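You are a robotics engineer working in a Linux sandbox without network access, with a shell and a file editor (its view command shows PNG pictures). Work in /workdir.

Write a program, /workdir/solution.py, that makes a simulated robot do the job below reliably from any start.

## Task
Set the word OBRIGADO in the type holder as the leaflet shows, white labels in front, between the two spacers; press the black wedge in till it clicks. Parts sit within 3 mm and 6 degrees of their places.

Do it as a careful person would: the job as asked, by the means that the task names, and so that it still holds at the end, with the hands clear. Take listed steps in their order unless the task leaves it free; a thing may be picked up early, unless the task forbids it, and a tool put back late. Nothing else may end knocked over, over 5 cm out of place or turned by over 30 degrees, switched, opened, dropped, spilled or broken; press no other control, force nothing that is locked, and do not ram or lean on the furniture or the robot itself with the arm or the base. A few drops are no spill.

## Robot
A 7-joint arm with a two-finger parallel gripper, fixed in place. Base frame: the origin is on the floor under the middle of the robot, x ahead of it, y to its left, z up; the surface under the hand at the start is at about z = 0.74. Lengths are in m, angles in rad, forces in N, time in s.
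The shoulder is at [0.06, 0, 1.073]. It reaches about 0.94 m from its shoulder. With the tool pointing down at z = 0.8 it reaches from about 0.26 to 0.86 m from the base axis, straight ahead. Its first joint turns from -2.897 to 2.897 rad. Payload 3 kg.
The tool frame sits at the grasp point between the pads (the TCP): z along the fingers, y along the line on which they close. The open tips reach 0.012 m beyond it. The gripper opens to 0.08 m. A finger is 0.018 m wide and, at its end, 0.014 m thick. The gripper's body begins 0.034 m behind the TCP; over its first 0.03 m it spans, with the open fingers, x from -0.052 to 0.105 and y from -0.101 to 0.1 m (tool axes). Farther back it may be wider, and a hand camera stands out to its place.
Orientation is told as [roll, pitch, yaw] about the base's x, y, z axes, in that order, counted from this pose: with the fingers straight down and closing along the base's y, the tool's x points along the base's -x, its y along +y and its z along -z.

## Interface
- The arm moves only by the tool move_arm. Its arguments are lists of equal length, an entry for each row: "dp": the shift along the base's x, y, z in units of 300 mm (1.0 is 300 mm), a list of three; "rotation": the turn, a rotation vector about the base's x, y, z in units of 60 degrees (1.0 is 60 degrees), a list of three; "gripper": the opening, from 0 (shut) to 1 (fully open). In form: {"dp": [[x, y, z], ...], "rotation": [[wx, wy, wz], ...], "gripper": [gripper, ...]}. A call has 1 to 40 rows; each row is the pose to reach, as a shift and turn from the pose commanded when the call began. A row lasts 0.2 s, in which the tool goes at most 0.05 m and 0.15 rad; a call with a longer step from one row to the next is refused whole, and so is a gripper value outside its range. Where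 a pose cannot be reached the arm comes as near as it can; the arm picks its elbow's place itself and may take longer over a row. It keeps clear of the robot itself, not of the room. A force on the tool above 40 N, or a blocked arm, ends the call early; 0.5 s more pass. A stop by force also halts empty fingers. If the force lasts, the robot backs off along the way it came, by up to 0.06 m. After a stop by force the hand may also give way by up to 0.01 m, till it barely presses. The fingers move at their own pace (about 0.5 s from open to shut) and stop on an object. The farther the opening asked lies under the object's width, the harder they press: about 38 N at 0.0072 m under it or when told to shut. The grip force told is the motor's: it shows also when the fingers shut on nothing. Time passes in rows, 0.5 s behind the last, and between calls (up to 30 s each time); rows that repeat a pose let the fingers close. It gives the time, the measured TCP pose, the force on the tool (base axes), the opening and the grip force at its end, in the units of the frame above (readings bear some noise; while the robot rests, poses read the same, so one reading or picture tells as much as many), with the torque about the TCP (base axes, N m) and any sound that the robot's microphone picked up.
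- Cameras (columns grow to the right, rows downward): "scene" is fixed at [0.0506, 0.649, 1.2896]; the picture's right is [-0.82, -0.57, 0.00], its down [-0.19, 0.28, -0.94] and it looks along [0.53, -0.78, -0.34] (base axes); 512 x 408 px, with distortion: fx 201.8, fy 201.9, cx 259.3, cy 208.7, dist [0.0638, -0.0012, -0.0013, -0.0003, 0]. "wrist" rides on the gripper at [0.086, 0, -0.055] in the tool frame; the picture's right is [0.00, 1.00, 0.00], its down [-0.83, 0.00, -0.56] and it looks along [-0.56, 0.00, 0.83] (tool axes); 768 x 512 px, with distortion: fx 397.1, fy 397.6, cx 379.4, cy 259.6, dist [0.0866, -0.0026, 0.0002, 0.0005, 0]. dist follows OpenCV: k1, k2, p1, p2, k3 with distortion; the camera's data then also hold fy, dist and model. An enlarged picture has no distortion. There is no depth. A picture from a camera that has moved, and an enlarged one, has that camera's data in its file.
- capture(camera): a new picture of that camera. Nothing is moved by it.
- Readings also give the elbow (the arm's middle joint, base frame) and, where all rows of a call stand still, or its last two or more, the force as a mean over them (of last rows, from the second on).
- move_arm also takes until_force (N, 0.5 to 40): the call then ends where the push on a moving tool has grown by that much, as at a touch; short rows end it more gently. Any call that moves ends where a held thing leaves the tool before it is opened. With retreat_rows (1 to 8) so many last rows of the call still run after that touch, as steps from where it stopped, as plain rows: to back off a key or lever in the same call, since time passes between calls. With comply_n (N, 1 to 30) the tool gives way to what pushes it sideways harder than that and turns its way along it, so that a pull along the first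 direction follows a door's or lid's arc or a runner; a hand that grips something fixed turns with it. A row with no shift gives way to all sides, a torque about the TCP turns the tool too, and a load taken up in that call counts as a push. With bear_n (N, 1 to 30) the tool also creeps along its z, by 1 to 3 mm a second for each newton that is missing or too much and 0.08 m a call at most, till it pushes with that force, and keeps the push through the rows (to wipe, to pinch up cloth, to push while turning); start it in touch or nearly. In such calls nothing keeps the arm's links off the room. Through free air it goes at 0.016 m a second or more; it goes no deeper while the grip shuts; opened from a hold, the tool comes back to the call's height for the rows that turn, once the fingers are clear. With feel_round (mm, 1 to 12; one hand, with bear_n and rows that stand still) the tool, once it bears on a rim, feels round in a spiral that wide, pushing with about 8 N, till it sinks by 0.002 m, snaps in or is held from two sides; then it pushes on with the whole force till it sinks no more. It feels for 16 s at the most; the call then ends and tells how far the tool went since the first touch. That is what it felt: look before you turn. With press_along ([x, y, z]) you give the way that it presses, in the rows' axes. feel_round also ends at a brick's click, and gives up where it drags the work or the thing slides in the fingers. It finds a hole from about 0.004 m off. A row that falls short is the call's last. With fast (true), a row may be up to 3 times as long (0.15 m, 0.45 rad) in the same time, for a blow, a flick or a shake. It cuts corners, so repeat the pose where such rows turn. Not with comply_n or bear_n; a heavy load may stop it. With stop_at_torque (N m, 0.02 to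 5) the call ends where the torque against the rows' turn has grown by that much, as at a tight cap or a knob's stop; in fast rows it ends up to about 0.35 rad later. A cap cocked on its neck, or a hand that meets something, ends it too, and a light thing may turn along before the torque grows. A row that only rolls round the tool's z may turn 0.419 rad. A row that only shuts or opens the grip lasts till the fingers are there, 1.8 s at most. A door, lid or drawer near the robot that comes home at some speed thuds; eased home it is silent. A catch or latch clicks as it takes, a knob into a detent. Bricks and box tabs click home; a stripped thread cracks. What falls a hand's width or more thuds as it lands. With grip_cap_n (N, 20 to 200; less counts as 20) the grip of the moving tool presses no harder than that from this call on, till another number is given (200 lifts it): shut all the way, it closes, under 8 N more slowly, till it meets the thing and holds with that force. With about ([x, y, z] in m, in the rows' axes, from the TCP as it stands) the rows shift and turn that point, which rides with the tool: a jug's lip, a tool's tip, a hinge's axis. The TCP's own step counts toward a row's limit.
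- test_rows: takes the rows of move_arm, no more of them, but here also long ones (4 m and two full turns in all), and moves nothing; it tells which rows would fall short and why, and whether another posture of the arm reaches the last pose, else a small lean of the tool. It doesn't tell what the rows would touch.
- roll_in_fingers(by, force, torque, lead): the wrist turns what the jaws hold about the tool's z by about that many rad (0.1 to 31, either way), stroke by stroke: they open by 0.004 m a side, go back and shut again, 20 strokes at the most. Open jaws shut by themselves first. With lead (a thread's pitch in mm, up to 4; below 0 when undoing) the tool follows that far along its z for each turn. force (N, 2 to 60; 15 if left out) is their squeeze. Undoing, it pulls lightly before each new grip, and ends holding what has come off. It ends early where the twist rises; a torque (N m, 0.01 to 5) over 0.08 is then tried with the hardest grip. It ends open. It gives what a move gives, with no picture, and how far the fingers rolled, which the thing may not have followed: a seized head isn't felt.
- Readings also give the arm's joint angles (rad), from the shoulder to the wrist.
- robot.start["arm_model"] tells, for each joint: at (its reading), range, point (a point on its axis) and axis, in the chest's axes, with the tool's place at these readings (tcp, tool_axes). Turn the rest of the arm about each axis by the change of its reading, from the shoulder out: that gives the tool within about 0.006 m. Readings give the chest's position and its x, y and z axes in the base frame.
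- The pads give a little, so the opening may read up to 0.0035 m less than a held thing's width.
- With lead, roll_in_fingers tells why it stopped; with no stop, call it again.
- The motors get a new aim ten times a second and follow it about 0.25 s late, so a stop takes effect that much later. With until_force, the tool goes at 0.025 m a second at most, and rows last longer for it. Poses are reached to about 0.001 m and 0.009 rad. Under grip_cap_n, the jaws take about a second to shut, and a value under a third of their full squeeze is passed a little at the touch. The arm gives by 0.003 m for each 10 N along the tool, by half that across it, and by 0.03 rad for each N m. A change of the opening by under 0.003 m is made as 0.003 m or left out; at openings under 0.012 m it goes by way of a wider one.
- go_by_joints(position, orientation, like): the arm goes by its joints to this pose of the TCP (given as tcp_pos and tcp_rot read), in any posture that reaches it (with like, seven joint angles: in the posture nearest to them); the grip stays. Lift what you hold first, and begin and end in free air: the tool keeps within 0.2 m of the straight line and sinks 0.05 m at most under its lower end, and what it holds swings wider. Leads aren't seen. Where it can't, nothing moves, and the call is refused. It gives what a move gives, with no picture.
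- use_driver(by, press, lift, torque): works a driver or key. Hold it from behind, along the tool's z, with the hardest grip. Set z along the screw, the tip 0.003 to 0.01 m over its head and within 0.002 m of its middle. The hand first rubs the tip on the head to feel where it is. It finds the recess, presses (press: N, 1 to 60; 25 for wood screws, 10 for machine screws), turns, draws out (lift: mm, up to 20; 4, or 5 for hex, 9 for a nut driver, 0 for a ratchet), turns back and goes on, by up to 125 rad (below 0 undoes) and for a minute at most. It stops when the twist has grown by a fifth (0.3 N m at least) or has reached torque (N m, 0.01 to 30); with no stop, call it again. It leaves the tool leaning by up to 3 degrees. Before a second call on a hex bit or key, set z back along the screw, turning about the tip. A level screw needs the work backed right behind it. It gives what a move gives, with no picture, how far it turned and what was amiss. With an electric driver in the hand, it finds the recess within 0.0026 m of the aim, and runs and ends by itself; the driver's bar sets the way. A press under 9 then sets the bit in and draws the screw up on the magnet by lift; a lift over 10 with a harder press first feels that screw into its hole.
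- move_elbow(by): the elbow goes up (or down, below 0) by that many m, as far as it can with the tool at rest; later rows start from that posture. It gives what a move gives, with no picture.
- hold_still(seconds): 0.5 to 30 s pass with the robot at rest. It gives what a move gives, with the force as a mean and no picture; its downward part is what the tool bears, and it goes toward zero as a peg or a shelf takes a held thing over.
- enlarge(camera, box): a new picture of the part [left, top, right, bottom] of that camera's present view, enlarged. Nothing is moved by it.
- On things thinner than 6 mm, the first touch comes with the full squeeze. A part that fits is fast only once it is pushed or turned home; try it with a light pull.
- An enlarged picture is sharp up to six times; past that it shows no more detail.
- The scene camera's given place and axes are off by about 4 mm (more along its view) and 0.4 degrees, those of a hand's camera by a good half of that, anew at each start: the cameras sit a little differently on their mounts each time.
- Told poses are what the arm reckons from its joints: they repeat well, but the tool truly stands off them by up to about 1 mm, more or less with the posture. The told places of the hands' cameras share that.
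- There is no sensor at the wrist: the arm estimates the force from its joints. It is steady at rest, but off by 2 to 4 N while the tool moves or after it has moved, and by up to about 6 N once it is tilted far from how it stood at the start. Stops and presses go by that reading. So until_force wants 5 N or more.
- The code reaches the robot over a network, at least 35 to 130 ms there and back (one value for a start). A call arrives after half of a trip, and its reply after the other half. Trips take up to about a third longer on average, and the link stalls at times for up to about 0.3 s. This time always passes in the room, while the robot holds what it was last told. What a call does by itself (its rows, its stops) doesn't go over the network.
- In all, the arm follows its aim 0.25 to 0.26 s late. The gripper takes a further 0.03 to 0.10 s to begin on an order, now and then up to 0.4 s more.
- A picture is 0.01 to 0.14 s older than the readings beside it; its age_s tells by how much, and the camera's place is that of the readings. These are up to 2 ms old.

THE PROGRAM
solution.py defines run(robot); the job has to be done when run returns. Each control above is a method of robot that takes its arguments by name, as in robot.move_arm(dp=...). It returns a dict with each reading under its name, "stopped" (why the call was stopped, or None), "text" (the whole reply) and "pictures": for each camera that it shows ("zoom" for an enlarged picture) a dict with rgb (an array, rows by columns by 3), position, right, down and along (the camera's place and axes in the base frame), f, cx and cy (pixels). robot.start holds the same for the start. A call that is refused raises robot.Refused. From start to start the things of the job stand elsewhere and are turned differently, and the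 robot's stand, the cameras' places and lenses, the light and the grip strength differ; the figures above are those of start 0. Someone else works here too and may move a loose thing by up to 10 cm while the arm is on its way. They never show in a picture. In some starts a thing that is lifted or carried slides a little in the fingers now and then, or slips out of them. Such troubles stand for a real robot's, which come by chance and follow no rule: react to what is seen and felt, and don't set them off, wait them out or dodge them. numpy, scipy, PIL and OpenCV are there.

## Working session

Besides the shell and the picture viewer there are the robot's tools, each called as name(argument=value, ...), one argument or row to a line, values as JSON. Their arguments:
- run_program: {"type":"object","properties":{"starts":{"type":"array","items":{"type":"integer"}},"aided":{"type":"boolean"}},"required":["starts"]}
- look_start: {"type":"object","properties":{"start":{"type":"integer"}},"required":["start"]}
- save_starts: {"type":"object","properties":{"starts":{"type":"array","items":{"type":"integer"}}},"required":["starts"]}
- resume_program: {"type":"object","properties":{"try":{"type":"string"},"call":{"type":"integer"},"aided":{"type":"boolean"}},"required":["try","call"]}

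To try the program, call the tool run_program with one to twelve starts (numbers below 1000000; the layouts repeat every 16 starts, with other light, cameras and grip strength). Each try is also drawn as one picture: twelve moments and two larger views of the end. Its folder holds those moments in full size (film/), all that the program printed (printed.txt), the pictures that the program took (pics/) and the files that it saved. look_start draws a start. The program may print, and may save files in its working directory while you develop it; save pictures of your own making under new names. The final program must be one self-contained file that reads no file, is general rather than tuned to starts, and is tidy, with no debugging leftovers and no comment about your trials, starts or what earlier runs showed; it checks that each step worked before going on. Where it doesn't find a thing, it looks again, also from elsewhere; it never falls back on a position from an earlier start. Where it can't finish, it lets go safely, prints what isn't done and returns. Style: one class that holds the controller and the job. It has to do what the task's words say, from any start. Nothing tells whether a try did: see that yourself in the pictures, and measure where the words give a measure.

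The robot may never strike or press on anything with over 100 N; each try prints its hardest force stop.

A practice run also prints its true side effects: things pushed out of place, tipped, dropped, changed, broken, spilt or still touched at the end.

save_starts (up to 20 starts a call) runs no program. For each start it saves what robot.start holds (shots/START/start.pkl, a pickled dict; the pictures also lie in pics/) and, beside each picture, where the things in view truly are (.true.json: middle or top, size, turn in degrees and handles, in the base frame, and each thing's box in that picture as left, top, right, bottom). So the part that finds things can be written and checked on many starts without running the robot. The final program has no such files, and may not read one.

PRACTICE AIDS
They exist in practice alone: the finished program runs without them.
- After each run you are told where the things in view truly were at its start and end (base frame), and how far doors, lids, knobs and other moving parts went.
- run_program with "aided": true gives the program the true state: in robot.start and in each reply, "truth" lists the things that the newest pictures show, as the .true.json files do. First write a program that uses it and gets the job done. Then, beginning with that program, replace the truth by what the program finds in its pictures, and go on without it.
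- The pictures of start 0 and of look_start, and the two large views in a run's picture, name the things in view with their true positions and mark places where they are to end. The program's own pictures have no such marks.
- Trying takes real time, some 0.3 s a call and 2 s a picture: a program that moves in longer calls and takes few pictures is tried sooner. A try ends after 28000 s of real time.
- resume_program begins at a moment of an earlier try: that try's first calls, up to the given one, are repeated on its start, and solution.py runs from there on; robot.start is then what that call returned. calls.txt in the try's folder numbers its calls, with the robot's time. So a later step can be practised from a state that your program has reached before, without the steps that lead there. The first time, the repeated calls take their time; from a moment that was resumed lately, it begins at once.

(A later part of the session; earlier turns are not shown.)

View /workdir/view/a.png

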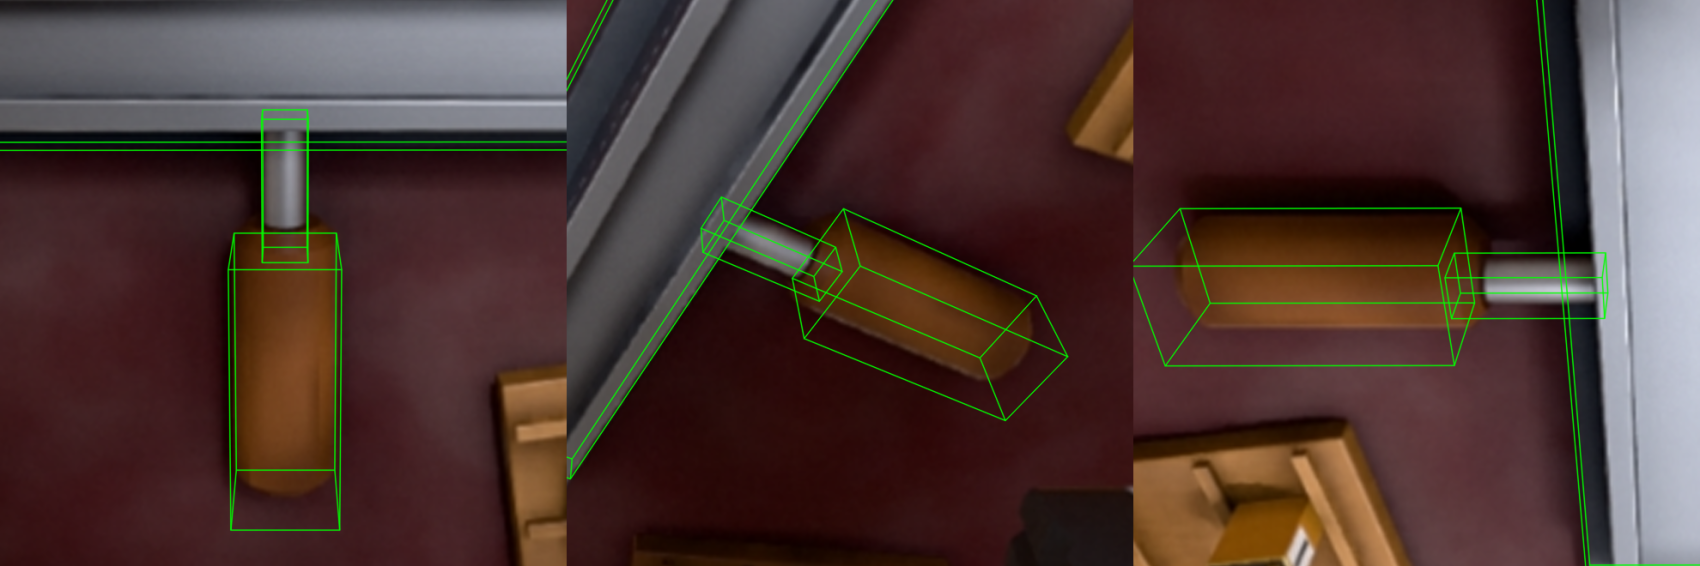

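```bash
cd /workdir && wc -l dev/p1.py dev/p2.py && cat dev/p1.py
```

```text
  523 dev/p1.py
  595 dev/p2.py
 1118 total
"""Sets the word OBRIGADO in the type holder, between two spacers, and locks it with the wedge.

The hand camera is calibrated on the holder's rim. Each part is then found in a survey of the bench,
measured from close by with an edge model, and set into the slot by touch. A part that cannot be
taken the way it has to go in is first moved to a free spot, and stood up there if it lies.
"""
from contextlib import suppress
from itertools import product
from types import SimpleNamespace as Record

import cv2
import numpy as np
from scipy.optimize import least_squares
from scipy.spatial.transform import Rotation

ROW = ["spacer", *"OBRIGADO", "spacer", "wedge"]    # toward the holder's red arrow

X, Y, Z = np.eye(3)
TABLE_GUESS = 0.74
MOST_TRIES = 12                             # steps that one part may take
TOUCH = 6.0                                 # N
CARRY_HEIGHT = 0.058                        # of a carried part's lowest point, above the table

# The hand, in tool axes.
FINGERS_DOWN = np.diag([-1.0, 1.0, -1.0])
CAMERA_AT = np.array([0.086, 0.0, -0.055])
CAMERA_ALONG = np.array([-0.563, 0.0, 0.826])
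TIP = 0.012
WRIST = 0.21
WRIST_REACH = 0.84
YAW_RANGE = np.radians([-105.0, 195.0])     # counted from the way that the arm reaches out
FLIP_YAWS = np.radians([65.0, 115.0])
FLIP_PITCHES = np.radians([50.0, -35.0])

# The holder: origin in the middle of the rim, x toward the red arrow, y toward the handle.
RIM_HEIGHT = 0.032
RIM = (0.190, 0.0337)
SLOT = (0.1748, 0.0215)
SLOT_DEPTH = 0.0075
ARROW_X = 0.0925

# The parts: x along the row, the label toward -y, z up.
DEPTH = 0.020
LETTER_HEIGHT = 0.023
RELIEF = 0.0019
BEVEL = 0.0002
LABEL = (0.0096, -0.0019, 0.0085)           # width, lower edge, upper edge

BLANK = (0.35, 0.15, 0.15)                  # a colour that no part has

RACK = (0.144, 0.104, 0.011)
RACK_FLOOR = 0.008
RACK_PLACES = list(product((-0.049, 0, 0.049), (-0.028, 0.028)))
LEAFLET_LEAN = np.radians(35)
CELL = 0.0015
BENCH = np.stack(np.meshgrid(np.arange(-0.45, 0.45, CELL), np.arange(-0.33, 0.36, CELL), [0.0]), -1)[:, :, 0]


class Mishap(Exception):
    """A step went wrong and has to be tried anew."""


class GiveUp(Exception):
    """The job cannot go on."""


# ---------------------------------------------------------------- geometry

def unit(v):
    return v / np.linalg.norm(v, axis=-1, keepdims=True)


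def wrap(angle):
    return (angle + np.pi) % (2 * np.pi) - np.pi


def turn(rotvec):
    return Rotation.from_rotvec(rotvec).as_matrix()


def angle_between(first, second):
    return Rotation.from_matrix(first.T @ second).magnitude()


def heading(v):
    return np.arctan2(v[1], v[0])


def apart(first, second):
    return np.hypot(*(first - second)[:2])


def tool_axes(angles):
    return Rotation.from_euler("xyz", angles).as_matrix() @ FINGERS_DOWN


def tool_pose(position, axes):
    """Position, roll, pitch and yaw in one array, the yaw counted the way that the wrist gets there."""
    roll, pitch, yaw = Rotation.from_matrix(axes @ FINGERS_DOWN).as_euler("xyz")
    middle = heading(position) + YAW_RANGE.mean()
    return np.r_[position, roll, pitch, middle + wrap(yaw - middle)]


def shifted(pose, shift):
    return pose + np.r_[shift, 0, 0, 0]


def box(centre, axes, size, name=None):
    return Record(centre=np.array(centre, float), axes=np.array(axes, float), size=np.array(size, float), name=name)


def corners(b):
    return b.centre + (np.array(list(product((-0.5, 0.5), repeat=3))) * b.size) @ b.axes.T


def upper_face(b):
    """The index of a box's most upright axis, and that axis pointing up."""
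    k = np.argmax(np.abs(b.axes[2]))
    return k, b.axes[:, k] * np.sign(b.axes[2, k])


def levelled(b):
    """A box's axes once it has tipped onto its lowest face."""
    return Rotation.align_vectors([Z], [upper_face(b)[1]])[0].as_matrix() @ b.axes


def clearance(first, second):
    """The narrowest gap between two lists of boxes; negative where they overlap."""
    (ca, aa, sa), (cb, ab, sb) = ([np.array([getattr(b, key) for b in boxes]) for key in ("centre", "axes", "size")]
                                  for boxes in (first, second))
    ea, eb = np.broadcast_arrays(aa.transpose(0, 2, 1)[:, None], ab.transpose(0, 2, 1)[None])
    ways = np.concatenate([ea, eb, np.cross(ea[:, :, :, None], eb[:, :, None]).reshape(len(ca), len(cb), 9, 3)], 2)
    ways = unit(ways + 1e-9)
    gaps = (np.abs(ways @ (cb[None] - ca[:, None])[..., None]) - np.abs(ways @ aa[:, None]) @ sa[:, None, :, None] / 2
            - np.abs(ways @ ab[None]) @ sb[None, :, :, None] / 2)
    return gaps.max((2, 3)).min()


def hand_boxes(pose, opening):
    """Boxes round the pads, fingers, body, camera and wrist."""
    half, axes = opening / 2, tool_axes(pose[3:])
    spans = [((-0.009, 0.009), (half, half + 0.014), (-0.008, TIP)),
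             ((-0.009, 0.009), (-half - 0.014, -half), (-0.008, TIP)),
             ((-0.011, 0.011), (half + 0.005, half + 0.027), (-0.036, -0.008)),
             ((-0.011, 0.011), (-half - 0.027, -half - 0.005), (-0.036, -0.008)),
             ((-0.021, 0.021), (-0.101, 0.101), (-0.060, -0.034)),
             ((-0.032, 0.032), (-0.104, 0.104), (-0.130, -0.060)),
             ((-0.053, -0.028), (-0.030, 0.030), (-0.092, -0.051)),
             ((0.070, 0.092), (-0.020, 0.020), (-0.080, -0.043)),
             ((0.085, 0.107), (-0.020, 0.020), (-0.080, -0.055)),
             ((-0.046, 0.046), (-0.100, 0.100), (-0.170, -0.110))]
    return [box(pose[:3] + axes @ np.mean(s, axis=1), axes, np.ptp(s, axis=1)) for s in spans]


def carried(pose, part, goal):
    """The tool pose that brings a part, which is held in this pose, to a goal."""
    rotation = goal.axes @ part.axes.T
    return tool_pose(goal.centre + rotation @ (pose[:3] - part.centre), rotation @ tool_axes(pose[3:]))


# ---------------------------------------------------------------- edge models

def arc(x, y, rx, ry, start, end):
    angles = np.radians(np.linspace(start, end, 24))
    return list(zip(x + rx * np.cos(angles), y + ry * np.sin(angles)))


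def stem(x):
    return [(x, -9), (x, 9)]


# For each letter: the width of its body, half the width of its glyph, and the glyph's strokes (mm).
FONT = {
    "A": (18.6, 8.4, [[(-7.6, 9), (0, -6.3), (7.6, 9)], [(-4, 2.9), (4, 2.9)]]),
    "B": (14.6, 5.9, [stem(-4.6), [(-7, -6.7)] + arc(1.0, -3.6, 3.1, 3.1, -90, 90) + [(-5, -0.5)],
                      arc(1.0, 3.1, 3.6, 3.6, -90, 90) + [(-7, 6.7)]]),
    "D": (16.1, 6.8, [stem(-5.5), [(-8, -6.7)] + arc(-0.5, 0, 6.0, 6.7, -90, 90) + [(-8, 6.7)]]),
    "E": (12.8, 5.1, [stem(-3.8), [(-6, -6.7), (6, -6.7)], [(-4, -0.3), (2.5, -0.3)], [(-6, 6.7), (6, 6.7)]]),
    "G": (16.8, 7.0, [arc(0, 0, 5.7, 6.7, 5, 310), [(1.4, 0.6), (6, 0.6)]]),
    "I": (11.0, 3.6, [stem(0), [(-5, -6.7), (5, -6.7)], [(-5, 6.7), (5, 6.7)]]),
    "L": (12.2, 4.8, [stem(-3.5), [(-6, 6.7), (6, 6.7)]]),
    "O": (17.8, 7.6, [arc(0, 0, 6.3, 6.7, 0, 360)]),
    "P": (13.8, 5.6, [stem(-4.3), [(-7, -6.7)] + arc(0.4, -2.8, 3.9, 3.9, -90, 90) + [(-4, 1.1)]]),
    "R": (15.1, 6.0, [stem(-4.7), [(-7, -6.7)] + arc(1.2, -3.2, 3.5, 3.5, -90, 90) + [(-4, 0.3)],
                      [(0.3, 0.8), (5.1, 6.8)]]),
    "U": (19.4, 8.5, [[(7.2, -9)] + arc(0, 1.5, 7.2, 5.2, 0, 180) + [(-7.2, -9)]]),
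}
GLYPH_STEPS = np.abs(np.arange(-120, 121)) / 10


def draw_glyph(letter):
    """A letter's glyph on a square of 24 mm, at ten pixels to the mm."""
    _, half, strokes = FONT[letter]
    image = np.zeros((241, 241), np.uint8)
    cv2.polylines(image, [np.rint(10 * np.array(s) + 120).astype(np.int32) for s in strokes], False, 1, 25)
    return image * (GLYPH_STEPS[:, None] <= 8) * (GLYPH_STEPS <= half)


def glyph_bank():
    """Every glyph at every turn, at a pixel to the mm: letters, yaws, masks of the body's top, patterns."""
    entries = []
    for letter, degrees in product(FONT, range(0, 360, 5)):
        body = (GLYPH_STEPS[:, None] < 9.5) & (GLYPH_STEPS < FONT[letter][0] / 2 - 0.5)
        warp = cv2.getRotationMatrix2D((120, 120), -degrees, 1)
        glyph, mask = (cv2.resize(cv2.warpAffine(np.float32(image), warp, (241, 241)), (24, 24), interpolation=cv2.INTER_AREA).ravel()
                       for image in (draw_glyph(letter), body))
        pattern = glyph - glyph @ mask / mask.sum()
        entries.append((letter, np.radians(degrees), mask, pattern * mask / np.sqrt(pattern ** 2 @ mask)))
    return [np.array(column) for column in zip(*entries)]


def trace(line, spacing):
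    """Evenly spread points on a line through these corners, and the line's direction at each."""
    run = np.r_[0, np.cumsum(np.linalg.norm(np.diff(line, axis=0), axis=1))]
    stations = np.linspace(0, run[-1], 2 * max(1, round(run[-1] / spacing)) + 1)[1::2]
    before, after = (np.stack([np.interp(stations + k * spacing, run, c) for c in line.T], -1) for k in (-0.25, 0.25))
    return (before + after) / 2, unit(after - before)


def make_shape(name, size, lines, spacing=0.0015):
    """An edge model from (corners, normal, normal) lines; a line shows when one of its two faces does."""
    traced = [trace(np.array(line[0], float), spacing) for line in lines]
    normals = [np.tile(line[1:], (len(points), 1, 1)) for line, (points, _) in zip(lines, traced)]
    points, tangents, normals = (np.concatenate(c, dtype=np.float32) for c in (*zip(*traced), normals))
    return Record(name=name, size=np.array(size), points=points, tangents=tangents, normals=normals, spacing=spacing)


def rectangle(width, low, high):
    return [(-width / 2, low), (width / 2, low), (width / 2, high), (-width / 2, high)]


def outline(ring, normal):
    return [([ring[k - 1], ring[k]], normal, normal) for k in range(len(ring))]


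def prism(profile, depth=DEPTH - 2 * BEVEL):
    """The edges of an (x, z) profile, given anticlockwise, that is drawn out along y."""
    ring, half = np.array([(x, 0, z) for x, z in profile]), depth / 2 * Y
    sides = unit(np.cross(Y, np.roll(ring, -1, axis=0) - ring))
    return ([([p - half, p + half], sides[k - 1], sides[k]) for k, p in enumerate(ring)]
            + [([ring[k - 1] + s * half, p + s * half], sides[k - 1], s * Y) for k, p in enumerate(ring) for s in (-1, 1)])


def letter_shape(letter):
    width, top = FONT[letter][0] / 1000, LETTER_HEIGHT / 2
    contours = cv2.findContours(draw_glyph(letter), cv2.RETR_LIST, cv2.CHAIN_APPROX_NONE)[0]
< truncated lines 283-305 >
...s[shown], normals=normals[shown])


def equivalents(part):
    """The same part in all the orientations that cannot be told apart."""
    count = {"spacer": 4, "wedge": 2}.get(part.name, 1)
    return [box(part.centre, part.axes * signs, part.size, part.name)
            for signs in ((1, 1, 1), (-1, -1, 1), (1, -1, -1), (-1, 1, -1))[:count]]


# ---------------------------------------------------------------- pictures

def make_view(picture, hand=()):
    """A picture freed of distortion, with its camera and a mask that leaves the hand out."""
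    lens = np.array([[picture["f"], 0, picture["cx"]], [0, picture.get("fy", picture["f"]), picture["cy"]], [0, 0, 1]])
    rgb = np.asarray(picture["rgb"], np.float32) / 255
    valid = np.ones(rgb.shape[:2], np.uint8)
    if picture.get("dist") is not None:
        maps = cv2.initUndistortRectifyMap(lens, np.array(picture["dist"], float), None, lens, valid.shape[::-1], cv2.CV_32F)
        rgb = cv2.remap(rgb, *maps, cv2.INTER_LINEAR, borderMode=cv2.BORDER_REPLICATE)
        valid = cv2.remap(valid, *maps, cv2.INTER_NEAREST)
    axes = Rotation.from_matrix(np.array([picture["right"], picture["down"], picture["along"]], float).T).as_matrix()
    position = np.array(picture["position"], float)
    view = Record(rgb=rgb, valid=valid, f=lens.diagonal()[:2], c=lens[:2, 2], told=(position, axes), position=position, axes=axes)
    for b in hand:
        cv2.fillConvexPoly(valid, silhouette(view, b, 0.009), 0)
    return view


def silhouette(view, b, margin):
    return cv2.convexHull(project(view, corners(box(b.centre, b.axes, b.size + margin))).astype(np.int32))


def mount_view(view, mount):
    """Corrects a view's camera by the shift and turn of the camera on its mount."""
    position, axes = view.told
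    view.position, view.axes = position + axes @ mount[:3], axes @ turn(mount[3:])
    return view


def project(view, points):
    q = (points - view.position) @ view.axes
    return q[..., :2] / np.maximum(q[..., 2:], 1e-3) * view.f + view.c


def on_level(view, pixels, height):
    """Where the rays through these pixels meet a level plane."""
    flat = (np.asarray(pixels, float) - view.c) / view.f
    rays = np.concatenate([flat, np.ones_like(flat[..., :1])], -1) @ view.axes.T
    return view.position + rays * (height - view.position[2]) / np.minimum(rays[..., 2:], -1e-3)


def sample(image, pixels):
    """Interpolated values at rows of pixels; zero outside the image."""
    pixels = np.ascontiguousarray(pixels, np.float32)
    return np.concatenate([cv2.remap(image, pixels[k:k + 30000], None, cv2.INTER_LINEAR) for k in range(0, len(pixels), 30000)])


def steepest(views, point, count=3):
    """The views that show most of a point's surroundings, those most from above first."""
    room = corners(box(point, np.eye(3), [0.03, 0.03, 0.02]))[None]
    shown = [sample(view.valid, project(view, room)).sum() for view in views]
    clear = [view for view, n in zip(views, shown) if n == max(shown)]
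    return sorted(clear, key=lambda view: unit(point - view.position)[2])[:count]


def mosaic(views, points):
    """The mean colour of the views at a grid of points, and where any of them sees it."""
    pixels = [project(view, points) for view in views]
    seen = [sample(view.valid, p).astype(np.float32)[..., None] for view, p in zip(views, pixels)]
    total = sum(sample(view.rgb, p) * s for view, p, s in zip(views, pixels, seen))
    return total / (sum(seen) + 1e-6), sum(seen)[..., 0] > 0


def likeness(rgb, kind):
    """How much a colour is like the black of the wedge, the grey of a spacer or the brass of a letter."""
    red, green, blue = np.moveaxis(rgb, -1, 0)
    if kind == "wedge":
        return np.clip(1 - red / 0.25, 0, 1)
    if kind == "spacer":
        return np.clip(blue - 1.5 * np.abs(red - blue), 0, 1)
    return 3 * np.clip(green - blue - 0.6 * np.abs(red - green), 0, 1)


def blobs(value, allowed, count):
    """The cells of the strongest round spots of a part's size in a map of the bench."""
    mask, width = allowed.astype(np.float32), 0.008 / CELL
    smooth = cv2.GaussianBlur(value * mask, (0, 0), width) / (cv2.GaussianBlur(mask, (0, 0), width) + 1e-3)
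    xx, xy, yy = (cv2.Sobel(smooth, cv2.CV_32F, *d, scale=width ** 2 / 4) for d in ((2, 0), (1, 1), (0, 2)))
    response = (-(xx + yy) / 2 - np.hypot((xx - yy) / 2, xy)) * mask
    peaks = np.argwhere((response == cv2.dilate(response, np.ones((13, 13)))) & (response > 0.008))
    return tuple(peaks[np.argsort(-response[tuple(peaks.T)])[:count]].T)


def read_glyph(view, near, height):
    """The upright letter whose glyph, at this height, fits best near a point, and how well it matches."""
    letters, yaws, masks, patterns = GLYPH_BANK
    steps = np.arange(-22.75, 23, 0.5) / 1000
    pixels = project(view, np.r_[near[:2], height] + np.stack(np.meshgrid(steps, steps, [0.0]), -1)[:, :, 0])
    green = cv2.resize(sample(view.rgb[..., 1] * view.valid, pixels), None, fx=0.5, fy=0.5, interpolation=cv2.INTER_AREA)
    patches = np.lib.stride_tricks.sliding_window_view(green, (24, 24)).reshape(-1, 24 * 24).T
    spread = masks @ patches ** 2 - (masks @ patches) ** 2 / masks.sum(1, keepdims=True)
    match = (patterns @ patches / np.sqrt(np.maximum(spread, 0) + 0.05)).reshape(-1, 23, 23)
    entry, row, column = np.unravel_index(np.argmax(match), match.shape)
    centre = np.r_[near[:2] + np.array([column - 11, row - 11]) / 1000, height - LETTER_HEIGHT / 2]
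    name = str(letters[entry])
    return Record(**vars(box(centre, turn(yaws[entry] * Z), SHAPES[name].size, name)), match=match.max())


def edge_view(view, target, span, grain):
    """The part of a view round a target, at grain (m) to the pixel, with coarse to fine maps of its edges."""
    metres = (target - view.position) @ view.axes[:, 2] / view.f[0]
    scale = min(1.5, metres / grain)
    size = (int(span / metres * scale),) * 2
    shift = size[0] / 2 - scale * project(view, target)
    warp = np.c_[scale * np.eye(2), shift]
    tone = cv2.warpAffine(cv2.GaussianBlur(np.sqrt(view.rgb), (0, 0), max(0.7, 0.8 / scale)), warp, size, flags=cv2.INTER_CUBIC)
    valid = cv2.erode(cv2.warpAffine(view.valid, warp, size, flags=cv2.INTER_NEAREST), np.ones((5, 5))).astype(np.float32)
    gx, gy = (cv2.Sobel(tone, cv2.CV_32F, *d, scale=1 / 8) for d in ((1, 0), (0, 1)))
    tensor = np.dstack([(gy * gy - gx * gx).sum(-1), -2 * (gx * gy).sum(-1)])
    power = np.linalg.norm(tensor, axis=-1) + 1e-12
    noise = 0.002 + 3 * np.sqrt(np.median(power[valid > 0])) if valid.any() else 1
    ridge = (power / cv2.dilate(power, np.ones((3, 3)))) ** 4
    field = tensor * (valid * ridge / (power + noise ** 2))[..., None]
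    blurred = [cv2.GaussianBlur(field, (0, 0), blur) * blur * 1.6 for blur in (4.0, 2.2, 1.2)]
    fields = [np.dstack([f / np.maximum(1, np.linalg.norm(f, axis=-1, keepdims=True)), valid]) for f in blurred]
    return Record(position=view.position, axes=view.axes, f=view.f * scale, c=view.c * scale + shift, fields=fields, tone=tone)


def edge_scores(views, shape, centres, axes, level, stride=1):
    """For each pose: the length of edges that the views bear out, less what they deny; and the length in sight."""
    points, tangents, normals = shape.points[::stride], shape.tangents[::stride], shape.normals[::stride]
    score, sight = 0, 1e-9
    for view in views:
        rotation = (axes.swapaxes(-1, -2) @ view.axes).astype(np.float32).reshape(-1, 3, 3)
        origin = ((centres - view.position) @ view.axes).astype(np.float32)
        eye = -unit((rotation @ origin[..., None])[..., 0])
        facing = np.clip(np.maximum(eye @ normals[:, 0].T, eye @ normals[:, 1].T) / 0.3, 0, 1)
        (x, y, z), (tx, ty, tz) = (rotation.transpose(2, 0, 1) @ v.T for v in (points, tangents))
        z = z + origin[:, 2:]
        x, y = (x + origin[:, :1]) / z, (y + origin[:, 1:2]) / z
        dx, dy = tx - x * tz, ty - y * tz
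        field = sample(view.fields[level], np.dstack([c * float(f) + float(middle) for c, f, middle in zip((x, y), view.f, view.c)]))
        length = np.hypot(dx, dy) + 1e-6
        weight = facing * length * field[..., 2]
        agreement = (field[..., 0] * (dx * dx - dy * dy) + field[..., 1] * 2 * dx * dy) / length ** 2
        score, sight = score + (weight * (agreement - 0.25)).sum(-1), sight + weight.sum(-1)
    return score * shape.spacing * stride, sight * shape.spacing * stride


def label_score(view, centre, axes):
    """Speaks for or against a letter's pose by whether its front is white where the label belongs."""
    facing = np.clip(unit(centre - view.position) @ axes[:, 1] / 0.3 - 0.3, 0, 1)
    spots = np.array([[(x, -DEPTH / 2, z + dz) for x in (-0.0035, 0.0035) for dz in (-0.002, 0, 0.002)] for z in (0.0033, -0.007)])
    red, _, blue = sample(view.tone, project(view, centre + spots @ axes.T)).mean(1).T
    label, brass = blue / (red + 1e-3)
    return 0.02 * facing * np.clip((label - brass) / 0.1 - 1, -1, 1)


def judge(views, shape, centre, axes):
    """A pose with its score and its quality, the score for each length in sight; each view may be a little off."""
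    steps = np.linspace(-0.0004, 0.0004, 5)
    nudges = np.array(list(product(steps, steps, [0])))
    results = [edge_scores([view], shape, centre + nudges @ view.axes.T, axes, 2) for view in views]
    score, sight = sum(s.max() for s, _ in results), sum(s.max() for _, s in results)
    if shape.name in FONT:
        score += sum(label_score(view, centre, axes) for view in views)
    return Record(**vars(box(centre, axes, shape.size, shape.name)), score=score, quality=score / max(sight, 0.05))


def refine(views, shape, centres, axes, spread=(0.0008,) * 3 + (0.05,) * 3, levels=(0, 0, 0, 1, 1, 1, 1, 2, 2, 2, 2, 2)):
    """Lets each pose climb to the best score near it, with first steps of this spread; best first."""
    random = np.random.default_rng(0)
    for step, level in enumerate(levels):
        tries = random.normal(size=(24, 6)) * spread * 0.82 ** step
        tries = np.vstack([tries, -tries])
        scores, _ = edge_scores(views, shape, (centres[:, None] + tries[:, :3]).reshape(-1, 3),
                                turn(tries[:, 3:]) @ axes[:, None], level, 1 if level == 2 else 2)
        best = tries[np.argsort(-scores.reshape(len(centres), -1))[:, :6]].mean(1)
        centres, axes = centres + best[:, :3], turn(best[:, 3:]) @ axes
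    return sorted((judge(views, shape, *pose) for pose in zip(centres, axes)), key=lambda fit: -fit.score)


def search(views, shape, centres, axes, reach, **options):
    """Tries each of these poses at level shifts within reach, and refines the best of them."""
    steps = np.arange(-reach, reach + 1e-6, 0.002)
    shifts = np.array(list(product(steps, steps, [0])))
    scores = np.array([edge_scores(views, shape, centre + shifts, a, 0, 3)[0] for centre, a in zip(centres, axes)])
    chosen = np.argsort(-scores.max(1))[:12]
    return refine(views, shape, centres[chosen] + shifts[scores.argmax(1)[chosen]], axes[chosen], **options)


def fit_part(views, shape, near, floors):
    """The likeliest poses of a part near a point, resting on any face at one of these heights; best first."""
    axes = (turn(np.radians(np.arange(0, 360, 10))[:, None] * Z)[:, None] @ RESTS).reshape(-1, 3, 3)
    centres = np.array([np.r_[near[:2], floor + np.abs(a[2]) @ shape.size / 2] for floor in floors for a in axes])
    best = search(views, shape, centres, np.tile(axes, (len(floors), 1, 1)), 0.010)[0]
    return refine(views, shape, np.tile(best.centre, (len(QUARTER_TURNS), 1)), best.axes @ QUARTER_TURNS)


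def has_its_colour(view, part):
    """Whether the middle of a part shows the colour that goes with its name."""
    spots = np.array(list(product((-0.3, 0, 0.3), repeat=3))) * part.size
    return likeness(sample(view.rgb, project(view, part.centre + spots[None] @ part.axes.T)), part.name).mean() > 0.1


def sits_right(view, part):
    """Whether a view from the front shows a part at its place in the row; a letter with its glyph and its label."""
    starts = part.centre + np.array([[-0.0012], [0], [0.0012]]) * part.axes[:, 0]
    fit = refine([edge_view(view, part.centre, 0.06, 0.00027)], in_row(SHAPES[part.name]), starts,
                 np.tile(part.axes, (3, 1, 1)), (0.0006, 0.0006, 0, 0, 0, 0.01))[0]
    if fit.quality < 0.03 or apart(fit.centre, part.centre) > 0.0025:
        return False
    if part.name not in FONT:
        return has_its_colour(view, box(fit.centre + part.size[2] / 2 * Z, part.axes, part.size * (1, 1, 0), part.name))
    label = np.array([[(x, -DEPTH / 2, z) for x in (-0.003, 0.003) for z in (0.001, 0.003, 0.005)]])
    brass = likeness(sample(view.rgb, project(view, fit.centre + label @ part.axes.T)).mean(1), part.name)
    return brass[0] < 0.3 and read_glyph(view, fit.centre, fit.centre[2] + LETTER_HEIGHT / 2).name == part.name


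def fit_rim(view, centre, axes):
    """The pose in which the holder's rim matches one view, sought near this one."""
    views = [edge_view(view, centre, 0.26, 0.0005)]
    turns = turn(np.radians(np.arange(-3, 4))[:, None] * Z) @ axes
    rough = search(views, RIM_SHAPE, np.tile(centre, (len(turns), 1)), turns, 0.014, spread=(0.001, 0.001, 0.002, 0.01, 0.01, 0.01))[0]
    return refine(views, RIM_SHAPE, rough.centre[None], rough.axes[None], (0.0003, 0.0003, 0.0006, 0.006, 0.006, 0.002), (2,) * 10)[0]


def find_holder(view, height):
    """The best match of the holder's rim round a red arrow; None where nothing red shows."""
    red, green, blue = view.rgb.transpose(2, 0, 1)
    redness = red - np.maximum(green, blue) - np.abs(green - blue)
    mask = (redness > 0.14) & (redness > 0.3 * red) & (redness > cv2.blur(redness, (21, 21)) + 0.08) & (view.valid > 0)
    _, _, stats, middles = cv2.connectedComponentsWithStats(mask.astype(np.uint8))
    axes = turn(np.radians(np.arange(360.0))[:, None] * Z)
    fits = []
    for k in 1 + np.argsort(-stats[1:, cv2.CC_STAT_AREA])[:12]:
        arrow = on_level(view, middles[k], height)
        if 0.3 < np.hypot(*arrow[:2]) < 0.9:
            views, centres = [edge_view(view, arrow, 0.45, 0.0008)], arrow - ARROW_X * axes[:, :, 0]
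            best = np.argmax(edge_scores(views, RIM_SHAPE, centres, axes, 1)[0])
            fits += refine(views, RIM_SHAPE, centres[[best]], axes[[best]], (0.001, 0.001, 0.002, 0, 0, 0.01))
    return max(fits, key=lambda fit: fit.score, default=None)


def mat_bearing(pictures, height):
    """The direction in which these pictures show the dark red mat; None if they do not."""
    spots = []
    for view in map(make_view, pictures):
        red, green, blue = cv2.blur(view.rgb, (3, 3)).transpose(2, 0, 1)
        mask = (red > 1.3 * green) & (blue > 0.98 * green) & (red > 0.1) & (view.valid > 0)
        spots += [p for p in on_level(view, np.argwhere(mask)[::5, ::-1], height) if 0.4 < np.hypot(*p[:2]) < 0.95]
    return heading(np.median(spots, axis=0)) if len(spots) > 20 else None
```

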